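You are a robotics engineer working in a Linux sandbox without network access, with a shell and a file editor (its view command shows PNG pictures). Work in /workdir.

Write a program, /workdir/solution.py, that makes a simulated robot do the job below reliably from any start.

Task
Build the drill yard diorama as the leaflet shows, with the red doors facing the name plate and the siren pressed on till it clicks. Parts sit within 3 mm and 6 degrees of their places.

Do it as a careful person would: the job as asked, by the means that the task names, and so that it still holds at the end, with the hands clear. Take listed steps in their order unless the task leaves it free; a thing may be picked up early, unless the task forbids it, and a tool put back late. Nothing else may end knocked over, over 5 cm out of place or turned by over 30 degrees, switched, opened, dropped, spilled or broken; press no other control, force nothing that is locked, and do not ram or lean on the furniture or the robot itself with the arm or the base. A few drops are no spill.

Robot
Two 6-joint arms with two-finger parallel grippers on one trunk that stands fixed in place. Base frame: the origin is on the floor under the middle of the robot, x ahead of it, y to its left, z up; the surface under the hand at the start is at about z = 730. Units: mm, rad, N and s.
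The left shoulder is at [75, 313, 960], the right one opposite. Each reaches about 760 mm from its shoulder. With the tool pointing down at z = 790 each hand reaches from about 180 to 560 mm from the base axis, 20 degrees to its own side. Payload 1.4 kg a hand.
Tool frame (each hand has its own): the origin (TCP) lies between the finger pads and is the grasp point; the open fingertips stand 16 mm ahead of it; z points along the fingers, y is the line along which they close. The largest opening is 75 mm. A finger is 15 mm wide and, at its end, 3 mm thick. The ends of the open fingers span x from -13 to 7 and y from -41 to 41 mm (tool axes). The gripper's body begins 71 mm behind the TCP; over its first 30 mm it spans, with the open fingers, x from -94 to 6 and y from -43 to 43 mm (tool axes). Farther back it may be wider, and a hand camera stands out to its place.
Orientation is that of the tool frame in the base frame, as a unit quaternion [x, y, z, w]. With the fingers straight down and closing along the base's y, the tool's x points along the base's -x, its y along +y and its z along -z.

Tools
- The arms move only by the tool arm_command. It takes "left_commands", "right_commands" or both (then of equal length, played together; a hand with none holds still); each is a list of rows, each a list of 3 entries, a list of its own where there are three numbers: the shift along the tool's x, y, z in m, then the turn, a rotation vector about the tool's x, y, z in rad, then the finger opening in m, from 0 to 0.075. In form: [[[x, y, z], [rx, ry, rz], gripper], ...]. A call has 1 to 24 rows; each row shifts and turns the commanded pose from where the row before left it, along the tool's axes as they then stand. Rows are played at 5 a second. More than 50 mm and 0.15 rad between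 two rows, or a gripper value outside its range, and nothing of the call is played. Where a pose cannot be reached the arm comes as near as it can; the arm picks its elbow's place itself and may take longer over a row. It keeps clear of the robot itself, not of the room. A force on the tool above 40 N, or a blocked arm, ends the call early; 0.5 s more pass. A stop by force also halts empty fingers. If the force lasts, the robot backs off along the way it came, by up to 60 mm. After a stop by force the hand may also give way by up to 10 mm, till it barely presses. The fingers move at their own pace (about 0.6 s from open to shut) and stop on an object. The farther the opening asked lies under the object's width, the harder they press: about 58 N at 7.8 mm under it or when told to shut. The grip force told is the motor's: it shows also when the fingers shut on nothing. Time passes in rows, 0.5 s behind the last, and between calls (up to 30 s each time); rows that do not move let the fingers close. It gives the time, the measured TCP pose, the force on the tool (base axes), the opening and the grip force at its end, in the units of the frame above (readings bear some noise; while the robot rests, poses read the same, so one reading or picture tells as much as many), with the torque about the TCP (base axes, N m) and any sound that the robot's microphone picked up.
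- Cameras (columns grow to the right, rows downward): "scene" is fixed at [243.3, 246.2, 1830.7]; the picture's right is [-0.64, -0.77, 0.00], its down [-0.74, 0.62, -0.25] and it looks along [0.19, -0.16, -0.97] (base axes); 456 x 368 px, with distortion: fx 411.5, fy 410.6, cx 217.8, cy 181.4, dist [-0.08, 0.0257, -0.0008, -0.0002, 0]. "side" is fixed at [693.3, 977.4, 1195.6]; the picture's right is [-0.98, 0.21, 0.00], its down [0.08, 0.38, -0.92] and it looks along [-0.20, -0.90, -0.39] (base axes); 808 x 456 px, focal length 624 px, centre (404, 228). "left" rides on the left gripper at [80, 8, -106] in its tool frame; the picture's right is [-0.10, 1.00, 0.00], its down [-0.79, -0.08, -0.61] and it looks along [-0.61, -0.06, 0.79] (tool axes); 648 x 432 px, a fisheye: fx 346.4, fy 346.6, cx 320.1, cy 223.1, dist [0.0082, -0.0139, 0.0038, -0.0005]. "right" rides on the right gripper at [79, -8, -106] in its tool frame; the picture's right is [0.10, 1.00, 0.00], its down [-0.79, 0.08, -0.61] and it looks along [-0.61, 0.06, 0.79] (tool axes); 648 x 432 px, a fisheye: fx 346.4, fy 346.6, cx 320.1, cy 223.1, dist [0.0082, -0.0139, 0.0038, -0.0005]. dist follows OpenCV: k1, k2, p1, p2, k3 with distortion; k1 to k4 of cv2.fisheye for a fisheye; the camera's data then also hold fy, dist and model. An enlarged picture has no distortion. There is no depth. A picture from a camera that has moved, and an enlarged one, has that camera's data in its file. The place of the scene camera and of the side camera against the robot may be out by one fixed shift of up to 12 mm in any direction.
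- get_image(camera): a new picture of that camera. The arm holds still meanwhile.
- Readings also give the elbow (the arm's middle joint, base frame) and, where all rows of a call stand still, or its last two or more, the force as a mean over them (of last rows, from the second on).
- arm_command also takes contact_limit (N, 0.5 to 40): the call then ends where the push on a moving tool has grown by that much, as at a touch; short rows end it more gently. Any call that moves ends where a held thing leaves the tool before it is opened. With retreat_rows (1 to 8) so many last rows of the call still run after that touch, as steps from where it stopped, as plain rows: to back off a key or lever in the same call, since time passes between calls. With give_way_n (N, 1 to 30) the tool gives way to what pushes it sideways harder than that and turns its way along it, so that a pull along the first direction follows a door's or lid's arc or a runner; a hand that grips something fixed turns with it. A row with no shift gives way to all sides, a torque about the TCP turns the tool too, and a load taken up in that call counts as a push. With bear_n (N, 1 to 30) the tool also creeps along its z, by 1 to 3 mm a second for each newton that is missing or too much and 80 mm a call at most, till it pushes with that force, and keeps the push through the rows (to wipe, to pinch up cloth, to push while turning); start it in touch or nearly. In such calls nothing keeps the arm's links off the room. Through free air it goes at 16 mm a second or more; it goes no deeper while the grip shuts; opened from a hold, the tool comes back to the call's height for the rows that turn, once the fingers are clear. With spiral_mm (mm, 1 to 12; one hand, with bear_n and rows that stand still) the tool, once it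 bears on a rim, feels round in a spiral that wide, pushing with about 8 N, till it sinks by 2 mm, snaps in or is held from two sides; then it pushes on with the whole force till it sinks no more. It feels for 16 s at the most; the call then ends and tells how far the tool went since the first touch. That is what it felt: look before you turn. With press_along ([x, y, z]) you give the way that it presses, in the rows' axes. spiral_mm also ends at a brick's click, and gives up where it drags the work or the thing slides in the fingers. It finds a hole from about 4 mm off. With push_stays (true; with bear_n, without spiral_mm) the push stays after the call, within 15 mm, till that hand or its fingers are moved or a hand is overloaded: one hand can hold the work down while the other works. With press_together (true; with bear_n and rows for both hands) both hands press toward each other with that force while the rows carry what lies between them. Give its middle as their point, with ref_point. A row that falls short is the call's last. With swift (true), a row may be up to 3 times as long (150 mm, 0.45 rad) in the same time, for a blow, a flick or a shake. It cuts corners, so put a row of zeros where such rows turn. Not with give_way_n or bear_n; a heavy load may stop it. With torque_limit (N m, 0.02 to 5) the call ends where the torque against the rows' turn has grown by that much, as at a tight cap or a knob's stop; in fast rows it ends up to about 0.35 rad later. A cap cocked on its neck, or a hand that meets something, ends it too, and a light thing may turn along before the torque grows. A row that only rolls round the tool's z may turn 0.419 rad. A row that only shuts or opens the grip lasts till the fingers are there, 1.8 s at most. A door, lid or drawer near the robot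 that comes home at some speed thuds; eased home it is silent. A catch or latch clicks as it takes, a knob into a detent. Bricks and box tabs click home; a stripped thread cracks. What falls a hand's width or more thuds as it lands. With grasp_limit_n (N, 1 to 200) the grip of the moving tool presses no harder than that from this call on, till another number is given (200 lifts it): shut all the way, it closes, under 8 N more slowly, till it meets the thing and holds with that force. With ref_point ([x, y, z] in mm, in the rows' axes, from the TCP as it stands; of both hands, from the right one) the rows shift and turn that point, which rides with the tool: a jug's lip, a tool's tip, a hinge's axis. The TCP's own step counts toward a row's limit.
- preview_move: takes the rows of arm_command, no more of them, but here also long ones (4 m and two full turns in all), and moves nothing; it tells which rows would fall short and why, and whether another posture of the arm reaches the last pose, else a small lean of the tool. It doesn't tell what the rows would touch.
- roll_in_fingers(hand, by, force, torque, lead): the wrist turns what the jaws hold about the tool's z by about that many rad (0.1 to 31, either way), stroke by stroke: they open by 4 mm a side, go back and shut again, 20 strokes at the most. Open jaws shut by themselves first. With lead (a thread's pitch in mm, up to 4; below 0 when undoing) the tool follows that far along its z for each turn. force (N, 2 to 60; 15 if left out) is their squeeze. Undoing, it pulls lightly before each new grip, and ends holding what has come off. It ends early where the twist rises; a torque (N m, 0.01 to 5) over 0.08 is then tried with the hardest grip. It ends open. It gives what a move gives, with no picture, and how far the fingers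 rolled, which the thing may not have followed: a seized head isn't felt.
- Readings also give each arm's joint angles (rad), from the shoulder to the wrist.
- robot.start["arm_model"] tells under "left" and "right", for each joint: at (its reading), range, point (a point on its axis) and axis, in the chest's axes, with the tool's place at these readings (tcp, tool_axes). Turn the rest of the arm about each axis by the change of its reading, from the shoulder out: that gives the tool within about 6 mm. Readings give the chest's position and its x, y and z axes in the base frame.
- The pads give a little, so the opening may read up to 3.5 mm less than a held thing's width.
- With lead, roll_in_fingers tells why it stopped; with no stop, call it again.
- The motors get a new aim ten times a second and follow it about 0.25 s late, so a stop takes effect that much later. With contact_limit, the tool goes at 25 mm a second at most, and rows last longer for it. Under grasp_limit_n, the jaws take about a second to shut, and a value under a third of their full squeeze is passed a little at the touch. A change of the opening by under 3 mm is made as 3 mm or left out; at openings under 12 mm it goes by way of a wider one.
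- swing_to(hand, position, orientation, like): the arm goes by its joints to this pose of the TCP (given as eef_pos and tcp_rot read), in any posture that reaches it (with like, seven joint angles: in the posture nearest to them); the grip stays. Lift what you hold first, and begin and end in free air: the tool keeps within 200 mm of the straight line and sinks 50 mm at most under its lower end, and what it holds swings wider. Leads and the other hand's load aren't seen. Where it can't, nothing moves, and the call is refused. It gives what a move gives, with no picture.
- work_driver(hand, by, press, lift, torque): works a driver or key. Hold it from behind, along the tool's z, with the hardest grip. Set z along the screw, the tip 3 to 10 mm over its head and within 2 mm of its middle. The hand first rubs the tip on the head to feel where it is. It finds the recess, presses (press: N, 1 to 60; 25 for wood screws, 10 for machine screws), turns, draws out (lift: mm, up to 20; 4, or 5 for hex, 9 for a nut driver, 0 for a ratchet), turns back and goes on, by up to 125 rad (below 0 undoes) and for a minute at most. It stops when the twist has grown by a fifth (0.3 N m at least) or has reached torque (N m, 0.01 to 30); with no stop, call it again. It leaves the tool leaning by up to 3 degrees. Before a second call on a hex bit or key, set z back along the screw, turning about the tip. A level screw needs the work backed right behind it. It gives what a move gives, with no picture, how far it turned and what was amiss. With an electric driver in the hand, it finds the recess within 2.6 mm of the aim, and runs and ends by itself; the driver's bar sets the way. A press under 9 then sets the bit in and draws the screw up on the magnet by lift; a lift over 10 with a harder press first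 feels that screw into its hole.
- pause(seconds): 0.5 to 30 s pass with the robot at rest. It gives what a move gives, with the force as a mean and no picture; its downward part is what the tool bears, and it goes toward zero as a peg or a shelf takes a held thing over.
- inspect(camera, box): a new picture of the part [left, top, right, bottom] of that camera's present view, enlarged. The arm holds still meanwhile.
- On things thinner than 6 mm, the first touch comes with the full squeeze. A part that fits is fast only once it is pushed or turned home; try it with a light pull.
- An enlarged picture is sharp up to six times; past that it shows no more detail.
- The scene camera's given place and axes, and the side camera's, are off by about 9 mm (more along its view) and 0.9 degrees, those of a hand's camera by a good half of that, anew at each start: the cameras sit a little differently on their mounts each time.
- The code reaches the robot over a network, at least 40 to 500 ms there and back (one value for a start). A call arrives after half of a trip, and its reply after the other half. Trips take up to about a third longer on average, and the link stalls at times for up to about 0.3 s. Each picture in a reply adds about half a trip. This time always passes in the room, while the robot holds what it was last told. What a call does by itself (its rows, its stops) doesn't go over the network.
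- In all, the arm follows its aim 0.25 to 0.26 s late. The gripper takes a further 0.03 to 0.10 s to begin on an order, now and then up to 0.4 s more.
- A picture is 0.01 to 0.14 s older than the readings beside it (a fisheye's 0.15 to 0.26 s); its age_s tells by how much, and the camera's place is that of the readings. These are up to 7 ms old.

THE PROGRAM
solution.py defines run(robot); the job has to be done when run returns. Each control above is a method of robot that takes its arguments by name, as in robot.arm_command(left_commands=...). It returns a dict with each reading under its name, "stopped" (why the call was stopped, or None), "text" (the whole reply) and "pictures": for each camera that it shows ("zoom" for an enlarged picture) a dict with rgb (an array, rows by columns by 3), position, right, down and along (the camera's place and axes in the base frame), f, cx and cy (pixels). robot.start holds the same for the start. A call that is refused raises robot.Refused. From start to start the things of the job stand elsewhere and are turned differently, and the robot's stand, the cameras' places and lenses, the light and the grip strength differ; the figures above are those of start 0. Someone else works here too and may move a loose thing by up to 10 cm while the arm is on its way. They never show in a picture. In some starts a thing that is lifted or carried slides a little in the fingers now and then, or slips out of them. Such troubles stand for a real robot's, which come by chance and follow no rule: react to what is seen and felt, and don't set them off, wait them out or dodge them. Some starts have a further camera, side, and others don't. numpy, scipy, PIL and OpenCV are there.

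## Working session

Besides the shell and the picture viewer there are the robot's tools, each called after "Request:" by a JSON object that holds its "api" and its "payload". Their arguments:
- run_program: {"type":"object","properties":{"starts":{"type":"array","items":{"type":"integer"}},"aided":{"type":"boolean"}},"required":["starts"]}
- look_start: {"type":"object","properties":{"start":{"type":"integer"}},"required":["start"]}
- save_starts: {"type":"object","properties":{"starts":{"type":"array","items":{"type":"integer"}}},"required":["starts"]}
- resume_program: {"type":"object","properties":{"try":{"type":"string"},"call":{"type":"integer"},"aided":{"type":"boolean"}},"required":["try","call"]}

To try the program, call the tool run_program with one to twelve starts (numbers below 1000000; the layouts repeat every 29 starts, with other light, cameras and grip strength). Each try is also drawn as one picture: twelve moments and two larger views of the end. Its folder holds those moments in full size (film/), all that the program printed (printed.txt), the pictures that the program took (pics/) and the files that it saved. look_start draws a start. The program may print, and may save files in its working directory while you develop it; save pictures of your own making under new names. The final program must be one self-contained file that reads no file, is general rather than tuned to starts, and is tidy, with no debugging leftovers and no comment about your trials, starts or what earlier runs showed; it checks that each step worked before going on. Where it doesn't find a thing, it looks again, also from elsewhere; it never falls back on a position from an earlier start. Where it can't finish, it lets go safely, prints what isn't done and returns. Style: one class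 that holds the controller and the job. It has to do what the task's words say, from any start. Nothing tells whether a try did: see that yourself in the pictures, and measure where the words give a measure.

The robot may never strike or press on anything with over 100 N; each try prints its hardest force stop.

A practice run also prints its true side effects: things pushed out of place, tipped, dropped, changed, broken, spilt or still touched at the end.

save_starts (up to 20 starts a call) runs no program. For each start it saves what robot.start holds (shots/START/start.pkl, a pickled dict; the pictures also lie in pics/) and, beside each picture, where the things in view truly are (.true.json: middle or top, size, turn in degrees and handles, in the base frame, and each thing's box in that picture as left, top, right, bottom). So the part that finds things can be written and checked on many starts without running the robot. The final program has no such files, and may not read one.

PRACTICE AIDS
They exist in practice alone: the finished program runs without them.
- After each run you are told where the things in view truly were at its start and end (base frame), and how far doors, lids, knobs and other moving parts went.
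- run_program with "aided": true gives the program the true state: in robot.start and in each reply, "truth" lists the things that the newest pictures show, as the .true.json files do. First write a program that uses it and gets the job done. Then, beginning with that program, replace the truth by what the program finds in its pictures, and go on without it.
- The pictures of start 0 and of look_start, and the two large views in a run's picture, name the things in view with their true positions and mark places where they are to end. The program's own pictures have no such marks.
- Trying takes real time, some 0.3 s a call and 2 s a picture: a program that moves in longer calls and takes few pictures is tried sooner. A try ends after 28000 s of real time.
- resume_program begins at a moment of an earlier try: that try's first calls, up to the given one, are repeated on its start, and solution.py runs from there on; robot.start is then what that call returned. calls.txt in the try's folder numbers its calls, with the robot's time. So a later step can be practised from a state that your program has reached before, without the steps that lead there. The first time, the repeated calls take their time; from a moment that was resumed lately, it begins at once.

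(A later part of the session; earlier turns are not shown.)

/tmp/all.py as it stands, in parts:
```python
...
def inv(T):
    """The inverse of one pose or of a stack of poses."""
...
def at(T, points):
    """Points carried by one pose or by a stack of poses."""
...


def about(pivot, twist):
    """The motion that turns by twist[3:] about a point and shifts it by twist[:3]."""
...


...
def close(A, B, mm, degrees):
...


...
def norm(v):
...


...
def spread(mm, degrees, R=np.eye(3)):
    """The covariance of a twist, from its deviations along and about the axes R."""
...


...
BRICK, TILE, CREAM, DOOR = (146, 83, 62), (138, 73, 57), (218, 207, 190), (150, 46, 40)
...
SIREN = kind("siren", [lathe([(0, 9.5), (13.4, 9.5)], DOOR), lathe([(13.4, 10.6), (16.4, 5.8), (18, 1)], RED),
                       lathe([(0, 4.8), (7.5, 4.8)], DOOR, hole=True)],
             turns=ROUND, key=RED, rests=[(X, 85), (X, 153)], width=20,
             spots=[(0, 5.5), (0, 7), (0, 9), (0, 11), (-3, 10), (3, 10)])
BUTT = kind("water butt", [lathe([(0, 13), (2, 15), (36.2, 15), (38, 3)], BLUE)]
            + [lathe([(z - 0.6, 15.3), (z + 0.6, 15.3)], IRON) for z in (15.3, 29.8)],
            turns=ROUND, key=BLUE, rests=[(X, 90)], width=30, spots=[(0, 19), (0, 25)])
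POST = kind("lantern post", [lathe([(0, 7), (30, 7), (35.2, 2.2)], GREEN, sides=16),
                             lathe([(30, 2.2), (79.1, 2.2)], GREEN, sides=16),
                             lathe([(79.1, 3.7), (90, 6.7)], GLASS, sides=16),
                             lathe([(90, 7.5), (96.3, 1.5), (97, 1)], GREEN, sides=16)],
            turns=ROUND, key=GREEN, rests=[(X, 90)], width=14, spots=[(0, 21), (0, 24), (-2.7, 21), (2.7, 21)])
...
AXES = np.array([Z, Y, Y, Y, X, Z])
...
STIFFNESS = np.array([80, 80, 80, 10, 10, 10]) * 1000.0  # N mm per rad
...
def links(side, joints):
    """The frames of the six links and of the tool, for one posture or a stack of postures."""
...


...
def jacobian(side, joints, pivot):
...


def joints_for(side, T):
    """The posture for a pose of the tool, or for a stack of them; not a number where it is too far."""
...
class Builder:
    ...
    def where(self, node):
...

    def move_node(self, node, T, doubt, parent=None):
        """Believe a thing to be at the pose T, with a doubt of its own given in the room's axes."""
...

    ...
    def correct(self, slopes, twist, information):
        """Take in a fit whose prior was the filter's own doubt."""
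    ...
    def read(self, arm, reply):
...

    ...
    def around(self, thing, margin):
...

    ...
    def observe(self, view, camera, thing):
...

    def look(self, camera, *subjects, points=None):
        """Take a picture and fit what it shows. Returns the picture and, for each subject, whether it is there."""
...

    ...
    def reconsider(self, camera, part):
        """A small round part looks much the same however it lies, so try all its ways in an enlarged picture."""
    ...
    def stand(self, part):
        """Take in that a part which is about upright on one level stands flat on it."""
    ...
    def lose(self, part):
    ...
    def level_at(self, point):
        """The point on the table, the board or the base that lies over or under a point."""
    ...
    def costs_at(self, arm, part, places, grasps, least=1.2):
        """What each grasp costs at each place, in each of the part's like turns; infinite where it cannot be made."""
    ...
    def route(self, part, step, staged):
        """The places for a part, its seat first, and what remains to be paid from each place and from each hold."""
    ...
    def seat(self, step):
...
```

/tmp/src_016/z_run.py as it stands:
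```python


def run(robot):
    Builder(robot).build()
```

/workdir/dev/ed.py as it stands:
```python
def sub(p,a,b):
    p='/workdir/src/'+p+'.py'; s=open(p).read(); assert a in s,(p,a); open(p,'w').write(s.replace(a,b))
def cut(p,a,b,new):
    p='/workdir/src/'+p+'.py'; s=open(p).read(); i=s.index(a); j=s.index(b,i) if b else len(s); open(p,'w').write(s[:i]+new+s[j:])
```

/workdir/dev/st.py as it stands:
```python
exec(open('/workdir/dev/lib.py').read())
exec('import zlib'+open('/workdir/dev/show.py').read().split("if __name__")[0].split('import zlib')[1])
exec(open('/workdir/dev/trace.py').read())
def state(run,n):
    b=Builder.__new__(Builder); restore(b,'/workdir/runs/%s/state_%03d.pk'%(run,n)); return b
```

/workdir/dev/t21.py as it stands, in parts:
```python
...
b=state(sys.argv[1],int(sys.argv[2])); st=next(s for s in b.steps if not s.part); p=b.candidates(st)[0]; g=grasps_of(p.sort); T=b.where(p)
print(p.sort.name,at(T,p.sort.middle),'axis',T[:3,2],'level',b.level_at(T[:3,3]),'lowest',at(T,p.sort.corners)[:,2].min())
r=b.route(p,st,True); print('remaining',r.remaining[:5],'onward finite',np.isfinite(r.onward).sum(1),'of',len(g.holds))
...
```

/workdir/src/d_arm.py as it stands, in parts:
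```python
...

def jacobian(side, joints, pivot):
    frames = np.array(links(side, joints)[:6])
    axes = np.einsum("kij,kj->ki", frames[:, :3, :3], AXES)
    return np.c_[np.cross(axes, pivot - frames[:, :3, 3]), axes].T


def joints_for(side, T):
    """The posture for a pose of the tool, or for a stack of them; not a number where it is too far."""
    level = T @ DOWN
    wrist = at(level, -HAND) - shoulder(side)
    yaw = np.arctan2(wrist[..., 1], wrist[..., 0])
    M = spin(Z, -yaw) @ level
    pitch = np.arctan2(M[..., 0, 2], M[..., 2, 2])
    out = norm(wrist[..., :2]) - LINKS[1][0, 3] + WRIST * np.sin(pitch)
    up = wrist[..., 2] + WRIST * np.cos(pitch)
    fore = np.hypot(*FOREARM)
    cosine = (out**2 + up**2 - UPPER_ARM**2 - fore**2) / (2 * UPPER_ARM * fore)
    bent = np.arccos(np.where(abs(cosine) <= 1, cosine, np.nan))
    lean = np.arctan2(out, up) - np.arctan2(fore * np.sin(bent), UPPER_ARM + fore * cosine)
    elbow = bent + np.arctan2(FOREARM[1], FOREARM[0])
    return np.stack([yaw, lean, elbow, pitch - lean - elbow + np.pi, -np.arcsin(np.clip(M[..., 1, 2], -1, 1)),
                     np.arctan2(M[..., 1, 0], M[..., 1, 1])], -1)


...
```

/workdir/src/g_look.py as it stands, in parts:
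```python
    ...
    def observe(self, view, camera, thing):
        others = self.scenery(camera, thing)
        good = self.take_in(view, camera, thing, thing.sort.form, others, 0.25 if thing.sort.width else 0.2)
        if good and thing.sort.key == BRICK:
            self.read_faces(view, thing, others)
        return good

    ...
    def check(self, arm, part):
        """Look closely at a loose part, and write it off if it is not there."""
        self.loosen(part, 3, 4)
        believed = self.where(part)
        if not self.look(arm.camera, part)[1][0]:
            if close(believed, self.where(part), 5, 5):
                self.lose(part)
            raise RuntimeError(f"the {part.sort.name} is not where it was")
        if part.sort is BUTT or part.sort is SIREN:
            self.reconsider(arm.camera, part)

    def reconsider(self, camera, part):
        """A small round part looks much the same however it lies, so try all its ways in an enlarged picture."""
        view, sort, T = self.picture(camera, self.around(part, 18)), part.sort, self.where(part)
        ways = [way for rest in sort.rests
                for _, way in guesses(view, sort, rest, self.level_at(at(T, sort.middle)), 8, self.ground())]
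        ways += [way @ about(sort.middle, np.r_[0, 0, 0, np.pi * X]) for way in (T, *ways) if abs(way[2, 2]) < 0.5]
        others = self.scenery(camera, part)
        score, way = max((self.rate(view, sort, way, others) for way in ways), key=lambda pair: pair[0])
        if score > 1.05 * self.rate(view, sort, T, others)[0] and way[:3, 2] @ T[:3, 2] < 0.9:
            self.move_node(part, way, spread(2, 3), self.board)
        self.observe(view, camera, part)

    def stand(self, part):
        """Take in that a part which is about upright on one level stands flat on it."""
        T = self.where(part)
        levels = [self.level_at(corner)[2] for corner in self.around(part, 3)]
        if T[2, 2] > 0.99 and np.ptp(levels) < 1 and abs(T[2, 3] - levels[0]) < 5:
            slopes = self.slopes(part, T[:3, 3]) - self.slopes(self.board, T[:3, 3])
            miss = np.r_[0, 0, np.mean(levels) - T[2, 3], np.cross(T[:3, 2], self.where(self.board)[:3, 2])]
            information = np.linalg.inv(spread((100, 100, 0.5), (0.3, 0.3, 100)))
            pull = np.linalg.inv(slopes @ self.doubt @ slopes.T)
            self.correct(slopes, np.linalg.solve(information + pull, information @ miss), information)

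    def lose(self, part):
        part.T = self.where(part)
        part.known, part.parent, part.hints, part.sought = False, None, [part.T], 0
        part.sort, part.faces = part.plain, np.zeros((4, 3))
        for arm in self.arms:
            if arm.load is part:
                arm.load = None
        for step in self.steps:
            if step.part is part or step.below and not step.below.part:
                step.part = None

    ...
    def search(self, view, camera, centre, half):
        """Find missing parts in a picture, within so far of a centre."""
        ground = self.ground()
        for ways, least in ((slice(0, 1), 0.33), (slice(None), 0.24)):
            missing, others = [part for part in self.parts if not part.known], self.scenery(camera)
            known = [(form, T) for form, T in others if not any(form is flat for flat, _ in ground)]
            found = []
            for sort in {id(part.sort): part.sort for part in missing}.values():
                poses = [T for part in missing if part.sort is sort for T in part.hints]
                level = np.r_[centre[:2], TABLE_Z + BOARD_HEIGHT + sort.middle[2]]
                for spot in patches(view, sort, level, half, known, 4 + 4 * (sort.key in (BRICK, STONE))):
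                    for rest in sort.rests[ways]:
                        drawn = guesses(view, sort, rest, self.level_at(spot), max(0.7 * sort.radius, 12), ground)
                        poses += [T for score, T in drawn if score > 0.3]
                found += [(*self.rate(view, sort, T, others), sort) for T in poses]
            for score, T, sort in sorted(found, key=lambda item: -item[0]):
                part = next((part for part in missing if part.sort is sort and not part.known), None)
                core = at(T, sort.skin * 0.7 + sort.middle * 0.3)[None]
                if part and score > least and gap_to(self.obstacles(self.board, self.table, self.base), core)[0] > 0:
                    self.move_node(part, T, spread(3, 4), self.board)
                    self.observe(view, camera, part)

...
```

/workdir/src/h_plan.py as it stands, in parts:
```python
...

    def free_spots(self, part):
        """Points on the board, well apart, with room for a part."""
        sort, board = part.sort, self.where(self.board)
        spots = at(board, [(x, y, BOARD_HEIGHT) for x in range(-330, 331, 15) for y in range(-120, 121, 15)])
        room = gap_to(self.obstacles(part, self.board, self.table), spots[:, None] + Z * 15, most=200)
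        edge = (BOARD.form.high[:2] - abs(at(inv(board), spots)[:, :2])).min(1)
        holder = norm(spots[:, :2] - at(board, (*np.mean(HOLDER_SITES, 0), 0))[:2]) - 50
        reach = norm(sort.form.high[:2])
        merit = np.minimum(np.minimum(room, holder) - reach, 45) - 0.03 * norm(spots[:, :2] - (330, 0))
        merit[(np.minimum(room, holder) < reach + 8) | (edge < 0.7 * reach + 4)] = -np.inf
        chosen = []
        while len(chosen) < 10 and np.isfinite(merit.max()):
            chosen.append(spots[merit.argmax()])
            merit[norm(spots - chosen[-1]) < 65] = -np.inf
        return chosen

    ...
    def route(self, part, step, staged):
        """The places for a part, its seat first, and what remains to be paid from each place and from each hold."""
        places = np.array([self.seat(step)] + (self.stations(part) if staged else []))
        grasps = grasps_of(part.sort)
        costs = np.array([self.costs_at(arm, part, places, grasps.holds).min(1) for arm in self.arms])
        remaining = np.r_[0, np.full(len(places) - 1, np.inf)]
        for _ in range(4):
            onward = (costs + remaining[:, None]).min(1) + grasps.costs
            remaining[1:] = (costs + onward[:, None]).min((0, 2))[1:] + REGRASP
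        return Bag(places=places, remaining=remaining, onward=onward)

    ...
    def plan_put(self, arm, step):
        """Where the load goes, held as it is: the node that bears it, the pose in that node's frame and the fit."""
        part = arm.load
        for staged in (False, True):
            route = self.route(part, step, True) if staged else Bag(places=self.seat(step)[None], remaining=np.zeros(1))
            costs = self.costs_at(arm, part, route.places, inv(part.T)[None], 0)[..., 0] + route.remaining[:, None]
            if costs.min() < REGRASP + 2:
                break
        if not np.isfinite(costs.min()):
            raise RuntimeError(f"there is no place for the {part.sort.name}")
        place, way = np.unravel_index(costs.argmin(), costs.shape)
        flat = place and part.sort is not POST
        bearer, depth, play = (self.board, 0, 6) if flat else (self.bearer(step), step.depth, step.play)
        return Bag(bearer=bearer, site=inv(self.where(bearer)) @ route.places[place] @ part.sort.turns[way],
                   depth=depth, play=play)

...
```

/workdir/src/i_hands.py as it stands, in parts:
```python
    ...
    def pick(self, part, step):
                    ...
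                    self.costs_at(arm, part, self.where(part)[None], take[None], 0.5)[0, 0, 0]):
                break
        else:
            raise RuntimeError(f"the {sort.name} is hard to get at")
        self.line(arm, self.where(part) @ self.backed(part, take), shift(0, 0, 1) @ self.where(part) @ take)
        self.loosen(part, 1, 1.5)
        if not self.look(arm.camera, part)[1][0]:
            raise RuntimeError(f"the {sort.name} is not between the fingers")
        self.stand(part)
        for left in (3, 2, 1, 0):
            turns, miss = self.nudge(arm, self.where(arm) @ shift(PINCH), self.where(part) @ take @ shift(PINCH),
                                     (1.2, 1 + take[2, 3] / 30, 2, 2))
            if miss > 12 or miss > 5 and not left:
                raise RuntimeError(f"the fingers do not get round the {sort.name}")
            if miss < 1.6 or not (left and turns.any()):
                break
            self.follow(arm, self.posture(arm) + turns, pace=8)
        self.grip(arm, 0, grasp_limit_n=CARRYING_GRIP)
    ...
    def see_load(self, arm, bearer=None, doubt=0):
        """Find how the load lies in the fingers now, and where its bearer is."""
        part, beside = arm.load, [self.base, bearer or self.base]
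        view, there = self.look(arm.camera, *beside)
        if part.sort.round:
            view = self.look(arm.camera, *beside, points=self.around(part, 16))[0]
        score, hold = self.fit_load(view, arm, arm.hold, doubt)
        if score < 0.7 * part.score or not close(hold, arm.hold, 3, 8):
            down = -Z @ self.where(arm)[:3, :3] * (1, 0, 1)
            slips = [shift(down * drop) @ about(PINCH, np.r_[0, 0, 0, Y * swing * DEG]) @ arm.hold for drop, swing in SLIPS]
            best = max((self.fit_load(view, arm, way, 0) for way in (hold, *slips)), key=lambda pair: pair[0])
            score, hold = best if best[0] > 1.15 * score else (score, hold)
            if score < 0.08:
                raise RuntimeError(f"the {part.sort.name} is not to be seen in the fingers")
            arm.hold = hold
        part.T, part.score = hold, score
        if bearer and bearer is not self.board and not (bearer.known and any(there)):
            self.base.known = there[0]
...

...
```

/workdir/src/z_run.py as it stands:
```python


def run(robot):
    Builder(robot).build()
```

View /tmp/s.png

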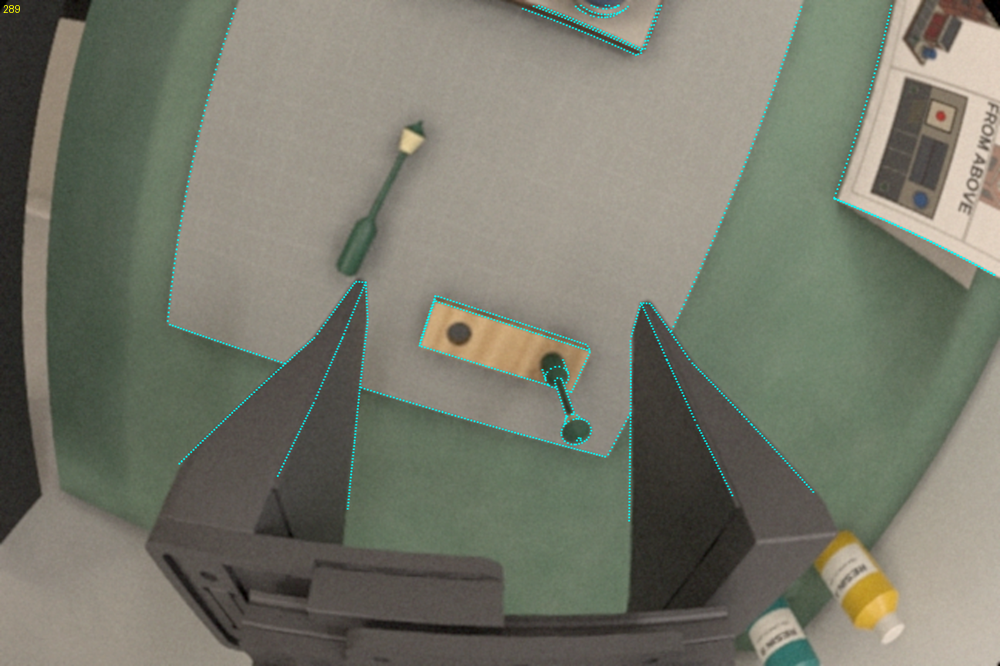

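```bash
cd /workdir/dev; sed -i 's/np.array(r\[h+._eef_pos.\]).round(0),arm.force)/"dp",(cmd[:3,3]-r[h+"_eef_pos"]).round(0),"tilt %.0f"%(np.arccos(-cmd[2,2])\/DEG),arm.force[2],(r["stopped"] or "")[:50])/' t17.py; python3 t17.py 016_start21 left 500 505; python3 t17.py 014_start14 left 72 75; python3 t17.py 014_start7 left 61 64;  python3 t17.py 017_start9 left 258 267; grep -h "blocked" ../runs/01[46]*/trace.txt | cut -c1-60 | head
```

```text
500 [-412  534 1260 1018   54  119] lead [  3 115  71 104 -10  -2] dp [-45.  19. -64.] tilt 3 20.5 
501 [-412  534 1264 1016   54  119] lead [  3 131  85 115 -11  -2] dp [-53.  22. -73.] tilt 2 24.8 
502 [-412  539 1271 1010   54  119] lead [  4 142  93 131 -11  -2] dp [-60.  26. -76.] tilt 4 25.8 
503 [-412  542 1271 1010   54  119] lead [  3 160 110 133 -12  -2] dp [-67.  28. -86.] tilt 5 29.5 
504 [-412  543 1271 1010   54  117] lead [  3 179 120 142 -13   1] dp [-74.  31. -93.] tilt 7 31.6 
505 [-409  524 1262 1002   56  119] lead [0 0 0 0 0 0] dp [-0.  0.  0.] tilt 21 5.2 stopped in row 2 (left hand): the arm was blocked;
72 [ 407  407 2220  531   35 1482] lead [  4  92  48 -40 112   3] dp [-35.   7. -34.] tilt 11 25.1 
73 [ 407  410 2222  529   35 1482] lead [  3  98  56 -47 124   4] dp [-39.   7. -37.] tilt 12 28.9 
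74 [ 407  419 2224  526   36 1482] lead [  3 102  61 -54 136   5] dp [-42.   8. -38.] tilt 13 30.4 
75 [ 408  420 2224  524   37 1482] lead [  2 118  66 -67 147   7] dp [-45.   8. -43.] tilt 13 33.7 
61 [ -153   579  2031   570   223 -1688] lead [   0  108   51  -10 -240   -6] dp [-49. -32. -54.] tilt 11 26.4 
62 [ -153   589  2033   571   222 -1686] lead [  -1  112   56  -15 -264   -9] dp [-52. -35. -56.] tilt 12 28.6 
63 [ -154   590  2036   569   220 -1682] lead [   2  131   59  -26 -289  -13] dp [-57. -38. -62.] tilt 13 31.3 
64 [ -154   594  2034   570   220 -1679] lead [   0  140   68  -34 -315  -13] dp [-62. -42. -66.] tilt 14 34.2 
258 [ -516   412  1512  1217   221 -1819] lead [-1 20  0 -5  2  0] dp [ 1. -0. -7.] tilt 13 0.9 
261 [ -517   412  1512  1217   221 -1819] lead [ 0 20  0 -5  2  0] dp [ 1. -0. -7.] tilt 13 0.4 
262 [ -518   413  1513  1216   216 -1819] lead [ -1  23  21   1 -37  -1] dp [ -8.  -2. -16.] tilt 11 5.0 
263 [ -517   414  1513  1218   214 -1820] lead [ -1  36  31   5 -60   0] dp [-14.  -3. -25.] tilt 10 6.7 
264 [ -516   415  1515  1216   214 -1820] lead [ -2  49  39  11 -85  -1] dp [-20.  -5. -33.] tilt 9 10.9 
265 [ -517   416  1515  1218   213 -1820] lead [  -1   63   49   14 -109   -1] dp [-26.  -6. -42.] tilt 10 13.8 
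266 [ -518   418  1518  1214   213 -1817] lead [   0   75   56   22 -135   -5] dp [-32.  -7. -49.] tilt 10 14.4 
267 [ -517   413  1517  1209   221 -1815] lead [-2  5  6 -2 -7 -2] dp [-2. -1. -4.] tilt 12 1.0 
505   738   !! RuntimeError('the left arm was stopped: stopp
```

```bash
cd /workdir; cat > /tmp/e5.py <<'EOF'
exec(open('/workdir/dev/ed.py').read())
cut('d_arm','def jacobian(','def joints_for(','''def jacobian(side, joints, pivot):
    frames = np.stack(links(side, joints)[:6], -3)
    axes = np.einsum("...kij,kj->...ki", frames[..., :3, :3], AXES)
    shifts = np.cross(axes, pivot[..., None, :] - frames[..., :3, 3])
    return np.swapaxes(np.concatenate([shifts, axes], -1), -1, -2)


''')
sub('h_plan','''    def free_spots(self''','''    def put_costs(self, arm, part, places, holds, least=1.2):
        """The same for places of which the first is the seat. The siren is pressed on there, which needs a stiff arm."""
        costs = self.costs_at(arm, part, places, holds, least)
        if part.sort is SIREN:
            tools = places[0] @ part.sort.turns[:, None] @ holds
            slopes = jacobian(arm.side, joints_for(arm.side, tools), tools[..., :3, 3])[..., :3, :]
            softness = norm((slopes * slopes[..., 2:, :] / STIFFNESS).sum(-1))
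            costs[0] += 3 * np.fmax(softness - 3, 0) ** 2
        return costs

    def free_spots(self''')
sub('h_plan','self.costs_at(arm, part, places, grasps.holds).min(1)','self.put_costs(arm, part, places, grasps.holds).min(1)')
sub('h_plan','costs = self.costs_at(arm, part, route.places,','costs = self.put_costs(arm, part, route.places,')
cut('g_look','    def stand(self','    def lose(','''    def stand(self, part):
        """Take in that a loose part which is about in one of its rests, and all over one level, lies flat on it."""
        T, sort = self.where(part), part.sort
        middle, levels = at(T, sort.middle), [self.level_at(corner)[2] for corner in self.around(part, 3)]
        ups = np.array([rest @ sort.turns for rest in sort.rests])[..., 2, :3].reshape(-1, 3) @ T[:3, :3].T
        miss = np.r_[0, 0, 0, np.cross(ups[ups[:, 2].argmax()], self.where(self.board)[:3, 2])]
        miss[2] = np.mean(levels) - at(about(middle, miss) @ T, sort.corners)[:, 2].min()
        socketed = sort is POST and T[2, 2] > 0.9
        if np.ptp(levels) < 1.5 and abs(miss[2]) < 12 and ups[:, 2].max() > 0.98 and not socketed:
            slopes = self.slopes(part, middle) - self.slopes(self.board, middle)
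            information = np.linalg.inv(spread((100, 100, 0.6), (1, 1, 100)))
            pull = np.linalg.inv(slopes @ self.doubt @ slopes.T)
            self.correct(slopes, np.linalg.solve(information + pull, information @ miss), information)

''')
sub('i_hands','        self.stand(part)\n','')
sub('g_look','''        if good and thing.sort.key == BRICK:
''','''        if good and thing.sort.width and thing.parent is self.board:
            self.stand(thing)
        if good and thing.sort.key == BRICK:
''')
cut('g_look','''        if not self.look(arm.camera, part)[1][0]:
            if close(believed''','''    def reconsider(''','''        there = self.look(arm.camera, part)[1][0]
        if part.known and (part.sort is BUTT or part.sort is SIREN):
            there |= self.reconsider(arm.camera, part)
        if not there:
            if close(believed, self.where(part), 8, 8):
                self.lose(part)
            raise RuntimeError(f"the {part.sort.name} is not where it was")

''')
sub('g_look','''            self.move_node(part, way, spread(2, 3), self.board)
        self.observe(view, camera, part)''','''            self.move_node(part, way, spread(2, 3), self.board)
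        return self.observe(view, camera, part)''')
sub('g_look','for rest in sort.rests[ways]:','for rest in sort.rests if sort.round else sort.rests[ways]:')
sub('i_hands','''            score, hold = best if best[0] > 1.15 * score else (score, hold)
            if score < 0.08:''','''            score, hold = best if best[0] > 1.15 * score + 0.04 else (score, hold)
            if score < 0.04:''')
EOF
python3 /tmp/e5.py; cd dev; sed -i 's/^print(p.sort.name,at/b.stand(p); T=b.where(p)\nprint(p.sort.name,at/' t21.py; python3 t21.py 017_start9 289; python3 plantest.py 4 5 10 12 21 | cut -c1-200
```

```text
lantern post [ 379.91 -154.57  739.9 ] axis [0.17 0.99 0.01] level [ 371.78 -202.38  732.82] lowest 732.6123375762863
remaining [0.   6.15 6.15] onward finite [41 41] of 176
left take leans [-60. -52. -45.] put leans [-45. -38. -30. -23. -15.  23.  30.  38.  45.  52.  60.]
right take leans [-128. -120. -112. -105.  -98.  -90.  -82.   60.   68.   75.   82.   90.   98.  105.  112.  120.  128.  135.  142.] put leans [-45. -38. -30. -23. -15.  23.  30.  38.  45.  52.  60.]
4  |butt R0,0 |hous R0,0 R0,0 |roof L1,1 |stor L0,0 |stor L0,0 |stor L*0,0 |deck L1,1 |sire L2,4 |post R3,3 |post R0,0 53s
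5  |butt R0,0 |hous L*0,0 |roof R1,1 |stor L0,0 |stor L0,0 |stor L0,0 |deck L1,1 |sire L2,3 |post R0,0 |post R0,0 5s
10  |butt R0,0 |hous R0,0 |roof R1,1 |stor L*0,0 |stor L0,0 |stor L0,0 |deck L1,1 |sire L3,3 |post R0,0 |post R0,0 2s
12  |butt R0,0 |hous R0,0 |roof L0,1 |stor L0,0 |stor L0,0 |stor L0,0 |deck L1,1 |sire L2,2 |post R0,0 |post R0,0 3s
21  |butt R0,0 |hous R*0,0 |roof L1,1 |stor L0,0 |stor L0,0 |stor R*1,1 |deck L1,1 |sire L2,1 |post R1,1 |post R0,0 2s
```

```bash
cd /workdir; ls; ls src dev; wc -l src/*.py; cat dev/opt.py; cat build.sh; ls runs | tail -20
```

```text
__pycache__
build.sh
dev
pics
runs
shots
solution.py
src
start0
dev:
F.json
P.json
__pycache__
bias.py
ed.py
events.py
fing.py
geo.pkl
geo.py
inhand.py
jresp.py
kin.py
lib.py
mont.py
opt.py
ov.py
ovtest.py
par.py
plantest.py
plot.py
rec.py
replay.py
show.py
st.py
t1.py
t10.py
t11.py
t12.py
t13.py
t14.py
t15.py
t16.py
t17.py
t18.py
t19.py
t2.py
t20.py
t21.py
t3.py
t4.py
t5.py
t6.py
t7.py
t8.py
t9.py
tail_body.py
tail_collect.py
tail_dev.py
trace.py
tru.py
tt.py
vtest.py

src:
a_geom.py
b_shapes.py
b_things.py
c_vision.py
d_arm.py
e_belief.py
f_motion.py
g_look.py
h_plan.py
i_hands.py
j_job.py
z_run.py
   95 src/a_geom.py
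   54 src/b_shapes.py
  173 src/b_things.py
  311 src/c_vision.py
  144 src/d_arm.py
  118 src/e_belief.py
  182 src/f_motion.py
  329 src/g_look.py
  111 src/h_plan.py
  178 src/i_hands.py
   98 src/j_job.py
    4 src/z_run.py
 1797 total
sim=1100; real=5400; most=5
#!/bin/bash
cd /workdir; cat src/[a-y]_*.py ${1:-src/z_run.py} > solution.py; python3 -m py_compile solution.py; wc -l solution.py
012_start11
012_start14
012_start2
012_start26
012_start5
012_start7
014_start14
014_start4
014_start7
014_start9
016_start0
016_start12
016_start21
016_start4
016_start8
016_start9
017_start12
017_start4
017_start8
017_start9
```

```bash
cd /workdir; cat src/a_geom.py src/b_shapes.py src/b_things.py
```

```text
import functools
import itertools
from types import SimpleNamespace as Bag

import cv2
import numpy as np
from scipy.linalg import block_diag
from scipy.spatial import ConvexHull
from scipy.spatial.transform import Rotation

# ---------------------------------------------------------------- poses

X, Y, Z = np.eye(3)
DEG = np.pi / 180


def turn(vector):
    return cv2.Rodrigues(np.asarray(vector, float))[0]


def turn_of(R):
    return Rotation.from_matrix(R[:3, :3]).as_rotvec()


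def pose(R=np.eye(3), p=(0, 0, 0)):
    T = np.eye(4)
    T[:3, :3], T[:3, 3] = R, p
    return T


def shift(*p):
    return pose(p=np.ravel(p))


def skew(v):
    return np.cross(np.eye(3), v)


def spin(axis, angles):
    """The pose, or the stack of poses, turned about a unit axis."""
    angles, K = np.asarray(angles, float)[..., None, None], np.pad(skew(axis), (0, 1))
    return np.eye(4) + np.sin(angles) * K + (1 - np.cos(angles)) * (K @ K)


def inv(T):
    """The inverse of one pose or of a stack of poses."""
    out = np.zeros_like(T)
    out[..., :3, :3] = np.swapaxes(T[..., :3, :3], -1, -2)
    out[..., :3, 3:] = -out[..., :3, :3] @ T[..., :3, 3:]
    out[..., 3, 3] = 1
    return out


def at(T, points):
    """Points carried by one pose or by a stack of poses."""
    points = np.asarray(points, float)
    if points.ndim == 1:
        return T[..., :3, :3] @ points + T[..., :3, 3]
    return points @ np.swapaxes(T[..., :3, :3], -1, -2) + T[..., None, :3, 3]


def about(pivot, twist):
    """The motion that turns by twist[3:] about a point and shifts it by twist[:3]."""
    R = turn(twist[3:])
    return pose(R, pivot - R @ pivot + twist[:3])


def twist_between(A, B):
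    """Shift and turn, in the outer frame's axes, that take pose A to pose B."""
    return np.r_[B[:3, 3] - A[:3, 3], turn_of(B[:3, :3] @ A[:3, :3].T)]


def close(A, B, mm, degrees):
    twist = twist_between(A, B)
    return norm(twist[:3]) < mm and norm(twist[3:]) < degrees * DEG


def blend(A, B, share):
    return about(A[:3, 3], twist_between(A, B) * share) @ A


def norm(v):
    return np.linalg.norm(v, axis=-1)


def unit(v):
    return v / (norm(v)[..., None] + 1e-12)


def spread(mm, degrees, R=np.eye(3)):
    """The covariance of a twist, from its deviations along and about the axes R."""
    axes = np.kron(np.eye(2), R)
    return axes @ np.diag(np.r_[np.ones(3) * mm, np.ones(3) * degrees * DEG] ** 2) @ axes.T


# ---------------------------------------------------------------- shapes (mm)

BRICK, TILE, CREAM, DOOR = (146, 83, 62), (138, 73, 57), (218, 207, 190), (150, 46, 40)
PANE, SLATE, ROAD, PAVING = (57, 57, 54), (79, 81, 86), (100, 100, 101), (184, 177, 163)
WOOD, PINE, YELLOW, WHITE = (90, 63, 41), (178, 146, 98), (200, 165, 75), (225, 220, 205)
BLUE, RED, GREEN, BAND = (56, 88, 135), (190, 55, 50), (55, 82, 62), (175, 155, 135)
GREY, CLOTH, IRON, GLASS = (143, 143, 136), (95, 118, 99), (68, 69, 72), (220, 205, 152)
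STONE, BRASS, PAPER, CARBON = (170, 160, 143), (150, 115, 45), (220, 210, 195), (52, 52, 52)


def solid(points, colour, top=None, hole=False):
    """A convex piece: its planes with their colours, and its edges with the normals beside them."""
    points = np.asarray(points, float)
    hull = ConvexHull(points)
    _, first, face = np.unique(hull.equations.round(4) + 0.0, axis=0, return_index=True, return_inverse=True)
    planes = hull.equations[first]
    edges = [(*np.intersect1d(hull.simplices[i], hull.simplices[j]), face[i], face[j])
             for i, row in enumerate(hull.neighbors) for j in row if face[i] < face[j]]
    a, b, left, right = np.array(edges).T
    colours = np.where(planes[:, 2:3] * (-1 if hole else 1) > 0.99, top or colour, colour)
    return Bag(points=points, planes=planes, colours=colours, hole=hole, ends=(a, b),
               edges=np.stack([points[a], points[b], planes[left, :3], planes[right, :3]], 1))


def loft(levels, colour, centre=(0, 0), **more):
    """A piece with rectangular cross sections: (z, half length, half width) each."""
    return solid([(centre[0] + i * x, centre[1] + j * y, z)
                  for z, x, y in levels for i in (-1, 1) for j in (-1, 1)], colour, **more)


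def box(xs, ys, zs, colour, **more):
    return solid(list(itertools.product(xs, ys, zs)), colour, **more)


def lathe(levels, colour, centre=(0, 0), sides=24, **more):
    """A round piece: (z, radius) each."""
    angles = np.arange(sides) * 2 * np.pi / sides
    return solid([(centre[0] + r * np.cos(a), centre[1] + r * np.sin(a), z)
                  for z, r in levels for a in angles], colour, **more)


def shape(pieces):
    """Pieces joined into one thing; those marked as holes are cut out of the others."""
    counts = [len(p.planes) for p in pieces]
    points = np.vstack([p.points for p in pieces])
    edges = np.vstack([p.edges for p in pieces])
    hole = np.array([p.hole for p in pieces])
    return Bag(planes=np.vstack([p.planes for p in pieces]), colours=np.vstack([p.colours for p in pieces]),
               starts=np.cumsum([0] + counts[:-1]), owner=np.repeat(np.arange(len(pieces)), counts),
               hole=hole, edges=edges, sharp=(edges[:, 2] * edges[:, 3]).sum(1) < 0.88,
               hollow=np.repeat(hole, [len(p.edges) for p in pieces]),
               low=points.min(0), high=points.max(0), pieces=pieces)


# ---------------------------------------------------------------- the kit (mm)
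# Each thing's origin is the middle of its underside; doors and name plate face its -y.

TABLE_Z, BOARD_HEIGHT, BASE_HEIGHT, PLUG_HEIGHT = 730, 9, 14, 8
TOWER_SITE, HOUSE_SITE, BUTT_SITE = (-72, 24), (28, 26), (104, 34)
POST_SITES, HOLDER_SITES = ((-108, -46), (108, -46)), ((320, 30), (320, 90))
PINCH = np.array([0.5, 0, 13])  # the spot between the fingertips, in the tool's frame
DOWN = pose(np.diag([-1.0, 1, -1]))
FINGER = ((16, -6, 0, 2.8), (-9, -29, 0.8, 7.2), (-30, -48, 2, 16), (-50, -80, 4.3, 24.4), (-60, -90, 4.3, 24.4))
FINGER_FRONT = 6.5  # with FINGER's z, x of the back edge, inner and outer face


def plug(z, x, y, centre=(0, 0)):
    return loft([(z, x, y), (z + PLUG_HEIGHT - 2, x, y), (z + PLUG_HEIGHT, x - 2, y - 2)], CREAM, centre)


def recess(x, y):
    return loft([(0, x, y), (PLUG_HEIGHT, x, y)], BRICK, hole=True)


def walls(x, y, z):
    return [loft([(0, x, y), (z - 4, x, y)], BRICK), loft([(z - 4, x, y), (z, x, y)], BAND),
            loft([(z - 1, x - 0.7, y - 0.7), (z + 0.05, x - 0.7, y - 0.7)], TILE),
            plug(z, x - 6.3, y - 6.3), recess(x - 5.8, y - 5.8)]


def framed(face, depth, xs, zs, colour):
    """A window or door leaf in its frame, on the wall that lies so many quarter turns from the front."""
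    def sheet(rim, proud, paint):
        corners = itertools.product((xs[0] + rim, xs[1] - rim), (1 - depth, -depth - proud),
                                    (zs[0] and zs[0] + rim, zs[1] - rim))
        return solid(at(spin(Z, face * np.pi / 2), list(corners)), paint)
    return [sheet(0, 0.05, CREAM), sheet(1.3, 0.1, colour)]


def doors(depth, middle, half, height):
    return [piece for xs in ((-half, 0.7), (-0.7, half))
            for piece in framed(0, depth, np.add(xs, middle), (0, height), DOOR)]


def base_pieces():
    z = BASE_HEIGHT
    pieces = [loft([(0, 130, 70), (z - 0.1, 130, 70)], WOOD), box((-42, 42), (-70.2, -69), (1.5, 11), BRASS),
              box((-128.7, 128.7), (-7.4, 68.7), (z - 1, z), PAVING),
              box((-128.7, 128.7), (-68.7, -7.4), (z - 1, z), ROAD),
              plug(z, 21.7, 21.7, TOWER_SITE), plug(z, 39.7, 19.7, HOUSE_SITE),
              lathe([(z, 19), (z + 8, 19)], CREAM, BUTT_SITE),
              lathe([(z + 0.01, 15.7), (z + 8, 15.7)], PAVING, BUTT_SITE, hole=True)]
    for site in POST_SITES:
        pieces += [lathe([(z, 10.9), (z + 3, 10.9)], CREAM, site), lathe([(5, 7.4), (z + 3, 7.4)], PANE, site, hole=True)]
    pieces += [box((x - 0.7, x + 0.7), (-63.5, -10.8), (z - 1, z + 0.05), WHITE) for x in (-13, 28.1, 69.2)]
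    pieces += [solid([(x + dx + side, y, h) for dx, y in ((0, -13.5), (10, -40.3))
                      for side in (-0.7, 0.7) for h in (z - 1, z + 0.05)], YELLOW)
               for x in -92.8 + 9.1 * np.arange(6)]
    return pieces


@functools.cache
def fingers(opening):
    """A gripper's two fingers and its body, in the tool's frame."""
    pieces = [solid([(x, side * (opening / 2 + y), z) for z, back, *faces in pair
                     for x in (back, FINGER_FRONT) for y in faces], CARBON)
              for side in (-1, 1) for pair in zip(FINGER, FINGER[1:])]
    form = shape(pieces + [box((-90, FINGER_FRONT), (-43, 43), (-90, -55), CARBON)])
    level = form.edges[:, :2, 2]
    form.edges, form.sharp, form.hollow = (
        values[(level.max(1) > -50) & ((level[:, 0] != level[:, 1]) | (level[:, 0] == FINGER[0][0]))]
        for values in (form.edges, form.sharp, form.hollow))
    return form


def kind(name, pieces, blocks=None, turns=1, key=None, rests=(), width=None, spots=(), sides=(0,), slants=(0, 0)):
    """A sort of thing.

    blocks are boxes (two corners each) that enclose it, turns is its symmetry about z and key the colour
    that gives it away. rests are its ways to lie other than upright, as an axis and degrees. The fingers
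    take it across its width at the spots (x, z), from the sides (degrees about z), and at need askew by up
    to the slants (degrees about z and x).
    """
    form = shape(pieces)
    blocks = np.array(blocks or [(form.low, form.high)], float)
    corners = np.vstack([piece.points for piece in pieces])
    rests = [spin(axis, degrees * DEG) for axis, degrees in ((Z, 0), *rests)]
    rests = [shift(0, 0, -at(rest, corners)[:, 2].min()) @ rest for rest in rests]
    counts = np.ceil((blocks[:, 1] - blocks[:, 0]) / 20).astype(int) + 1
    skin = [point for (low, high), count in zip(blocks, counts) if width
            for point in itertools.product(*map(np.linspace, low, high, count))]
    return Bag(name=name, form=form, blocks=blocks, middle=(form.low + form.high) / 2, corners=corners,
               radius=norm(form.high - form.low) / 2, skin=np.array(skin), key=key, rests=rests,
               turns=spin(Z, np.arange(turns) * 2 * np.pi / turns), round=turns == ROUND,
               width=width, spots=spots, sides=sides, slants=slants, grasps=None)


def storey(name, trim, turns):
    return kind(name, walls(28, 28, 50) + trim, [((-28, -28, 0), (28, 28, 50)), ((-22, -22, 50), (22, 22, 58))],
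                turns, BRICK, [(X, 90), (X, 180)] + [(X, -90), (Y, 90), (Y, -90)] * (turns == 1), 56,
                [(0, 26), (0, 38)], range(0, 360 // turns, 90), (26, 18))


ROUND = 24
STOREY = storey("storey", [], 4)
GROUND = storey("ground storey", doors(28, 0, 12.5, 39.3), 1)
WINDOW = storey("window storey", [p for k in range(4) for p in framed(k, 28, (-10.4, 10.4), (13.7, 38.7), PANE)], 4)
HOUSE_TRIM = [p for k in (1, 3) for p in framed(k, 46, (-9.4, 9.4), (16, 35.2), PANE)]
HOUSE_TRAITS = dict(blocks=[((-46, -26, 0), (46, 26, 48)), ((-40, -20, 48), (40, 20, 56))], key=BRICK, width=52,
                    rests=[(X, 90), (X, -90), (Y, 90), (Y, -90), (X, 180)],
                    spots=[(x, z) for x in (-36, -18, 0, 18, 36) for z in (24, 36)], slants=(26, 18))
SHELL = kind("pump house", walls(46, 26, 48) + HOUSE_TRIM, turns=2, **HOUSE_TRAITS)
HOUSE = kind("pump house", walls(46, 26, 48) + HOUSE_TRIM + doors(26, -21, 16, 37) + doors(26, 21, 16, 37),
             sides=(0, 180), **HOUSE_TRAITS)
ROOF = kind("roof", [loft([(0, 49, 29), (9.6, 49, 29)], STONE), loft([(9.6, 49, 29), (25.8, 49, 0.2)], SLATE),
                     loft([(24.5, 49, 1.3), (26.6, 49, 1.3)], TILE), recess(40.2, 20.2)],
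            [((-49, -29, 0), (49, 29, 10)), ((-49, -22, 10), (49, 22, 18)), ((-49, -9, 18), (49, 9, 27))],
            2, SLATE, [(X, 150), (Y, 90)], 58, [(x, z) for x in (-32, -16, 0, 16, 32) for z in (5, 6.5, 8)],
            slants=(26, 0))
DECK = kind("roof deck", [loft([(0, 29, 29), (12, 29, 29)], STONE), recess(22.2, 22.2),
                          lathe([(12, 6.9), (24.7, 6.9)], IRON), lathe([(24.7, 4.6), (30, 4.6), (31, 3.4)], IRON)]
            + [box(*[(-28, 28), (y - 0.9, y + 0.9)][::order], (20.8, 22.6), YELLOW)
               for order in (1, -1) for y in (-27.3, 27.3)],
            [((-29, -29, 0), (29, 29, 23)), ((-5, -5, 23), (5, 5, 31))],
            4, STONE, [(X, 90), (X, 163)], 58, [(x, z) for x in (-14, 0, 14) for z in (5.5, 7, 9)],
            slants=(26, 0))
SIREN = kind("siren", [lathe([(0, 9.5), (13.4, 9.5)], DOOR), lathe([(13.4, 10.6), (16.4, 5.8), (18, 1)], RED),
                       lathe([(0, 4.8), (7.5, 4.8)], DOOR, hole=True)],
             turns=ROUND, key=RED, rests=[(X, 85), (X, 153)], width=20,
             spots=[(0, 5.5), (0, 7), (0, 9), (0, 11), (-3, 10), (3, 10)])
BUTT = kind("water butt", [lathe([(0, 13), (2, 15), (36.2, 15), (38, 3)], BLUE)]
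            + [lathe([(z - 0.6, 15.3), (z + 0.6, 15.3)], IRON) for z in (15.3, 29.8)],
            turns=ROUND, key=BLUE, rests=[(X, 90)], width=30, spots=[(0, 19), (0, 25)])
POST = kind("lantern post", [lathe([(0, 7), (30, 7), (35.2, 2.2)], GREEN, sides=16),
                             lathe([(30, 2.2), (79.1, 2.2)], GREEN, sides=16),
                             lathe([(79.1, 3.7), (90, 6.7)], GLASS, sides=16),
                             lathe([(90, 7.5), (96.3, 1.5), (97, 1)], GREEN, sides=16)],
            turns=ROUND, key=GREEN, rests=[(X, 90)], width=14, spots=[(0, 21), (0, 24), (-2.7, 21), (2.7, 21)])
BASE = kind("base", base_pieces(), [((-130, -70, 0), (130, 70, 14.5)), ((-94, 2, 14), (123, 53, 22))])
BOARD = kind("board", [loft([(0, 380, 160), (BOARD_HEIGHT, 380, 160)], PINE, top=GREY),
                       loft([(BOARD_HEIGHT, 15, 50), (BOARD_HEIGHT + 10, 15, 50)], PINE, (320, 60))],
             [((-380, -160, -20), (380, 160, BOARD_HEIGHT)), ((305, 10, 0), (335, 110, BOARD_HEIGHT + 10))])
TABLE = kind("table", [box((-700, 545), (-260, 560), (-20, 0), CLOTH)],
             [((-700, -300, -100), (600, 600, 0)), ((545, -700, 0), (800, 600, 900))])
LEAFLET = kind("leaflet", [box((-210, 210), (0, 307), (-2, 0), PAPER)])
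LEAFLET_SITE = shift(0, 233, 0) @ spin(X, 60 * DEG)  # about where it leans, in the board's frame
TRUNK = kind("trunk", [box((-100, 135), (-390, 390), (800, 905), CARBON)])
GUARD = kind("zone that the arms' controller shuns", [box((-100, 166), (-430, 430), (760, 885), CARBON)])
PARKED_HAND = kind("parked hand", [box((-120, 110), (-70, 70), (-280, 16), CARBON)])

# The leaflet's steps: the part, the step that it stands on (or the base), its place there,
# how deep it goes in, and from how far aside it is still guided in.
STEPS = ((BUTT, None, (*BUTT_SITE, BASE_HEIGHT), 8, 2.4),
         (HOUSE, None, (*HOUSE_SITE, BASE_HEIGHT), 8, 2.2),
         (ROOF, 1, (0, 0, 48), 8, 2.2),
         (GROUND, None, (*TOWER_SITE, BASE_HEIGHT), 8, 2.2),
         (WINDOW, 3, (0, 0, 50), 8, 2.2),
         (WINDOW, 4, (0, 0, 50), 8, 2.2),
         (DECK, 5, (0, 0, 50), 8, 2.2),
         (SIREN, 6, (0, 0, 23.5), 7.5, 1.4),
         (POST, None, (*POST_SITES[0], 5), 12, 1.4),
         (POST, None, (*POST_SITES[1], 5), 12, 1.4))


def alike(sort, T, near):
    """Of the poses in which a part looks as it does at T, the one turned most like the pose near."""
    M, pitch = inv(T) @ near, 2 * np.pi / len(sort.turns)
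    yaw = np.arctan2(M[1, 0] - M[0, 1], M[0, 0] + M[1, 1])
    return T @ spin(Z, yaw if sort.round else round(yaw / pitch) * pitch)


def misfit(sort, T, seat):
    """How far a part lies beside a seat and above it (mm), and how far it is turned from it (degrees)."""
    twist = twist_between(alike(sort, seat, T), T)
    return norm(twist[:2]), twist[2], norm(twist[3:]) / DEG
```

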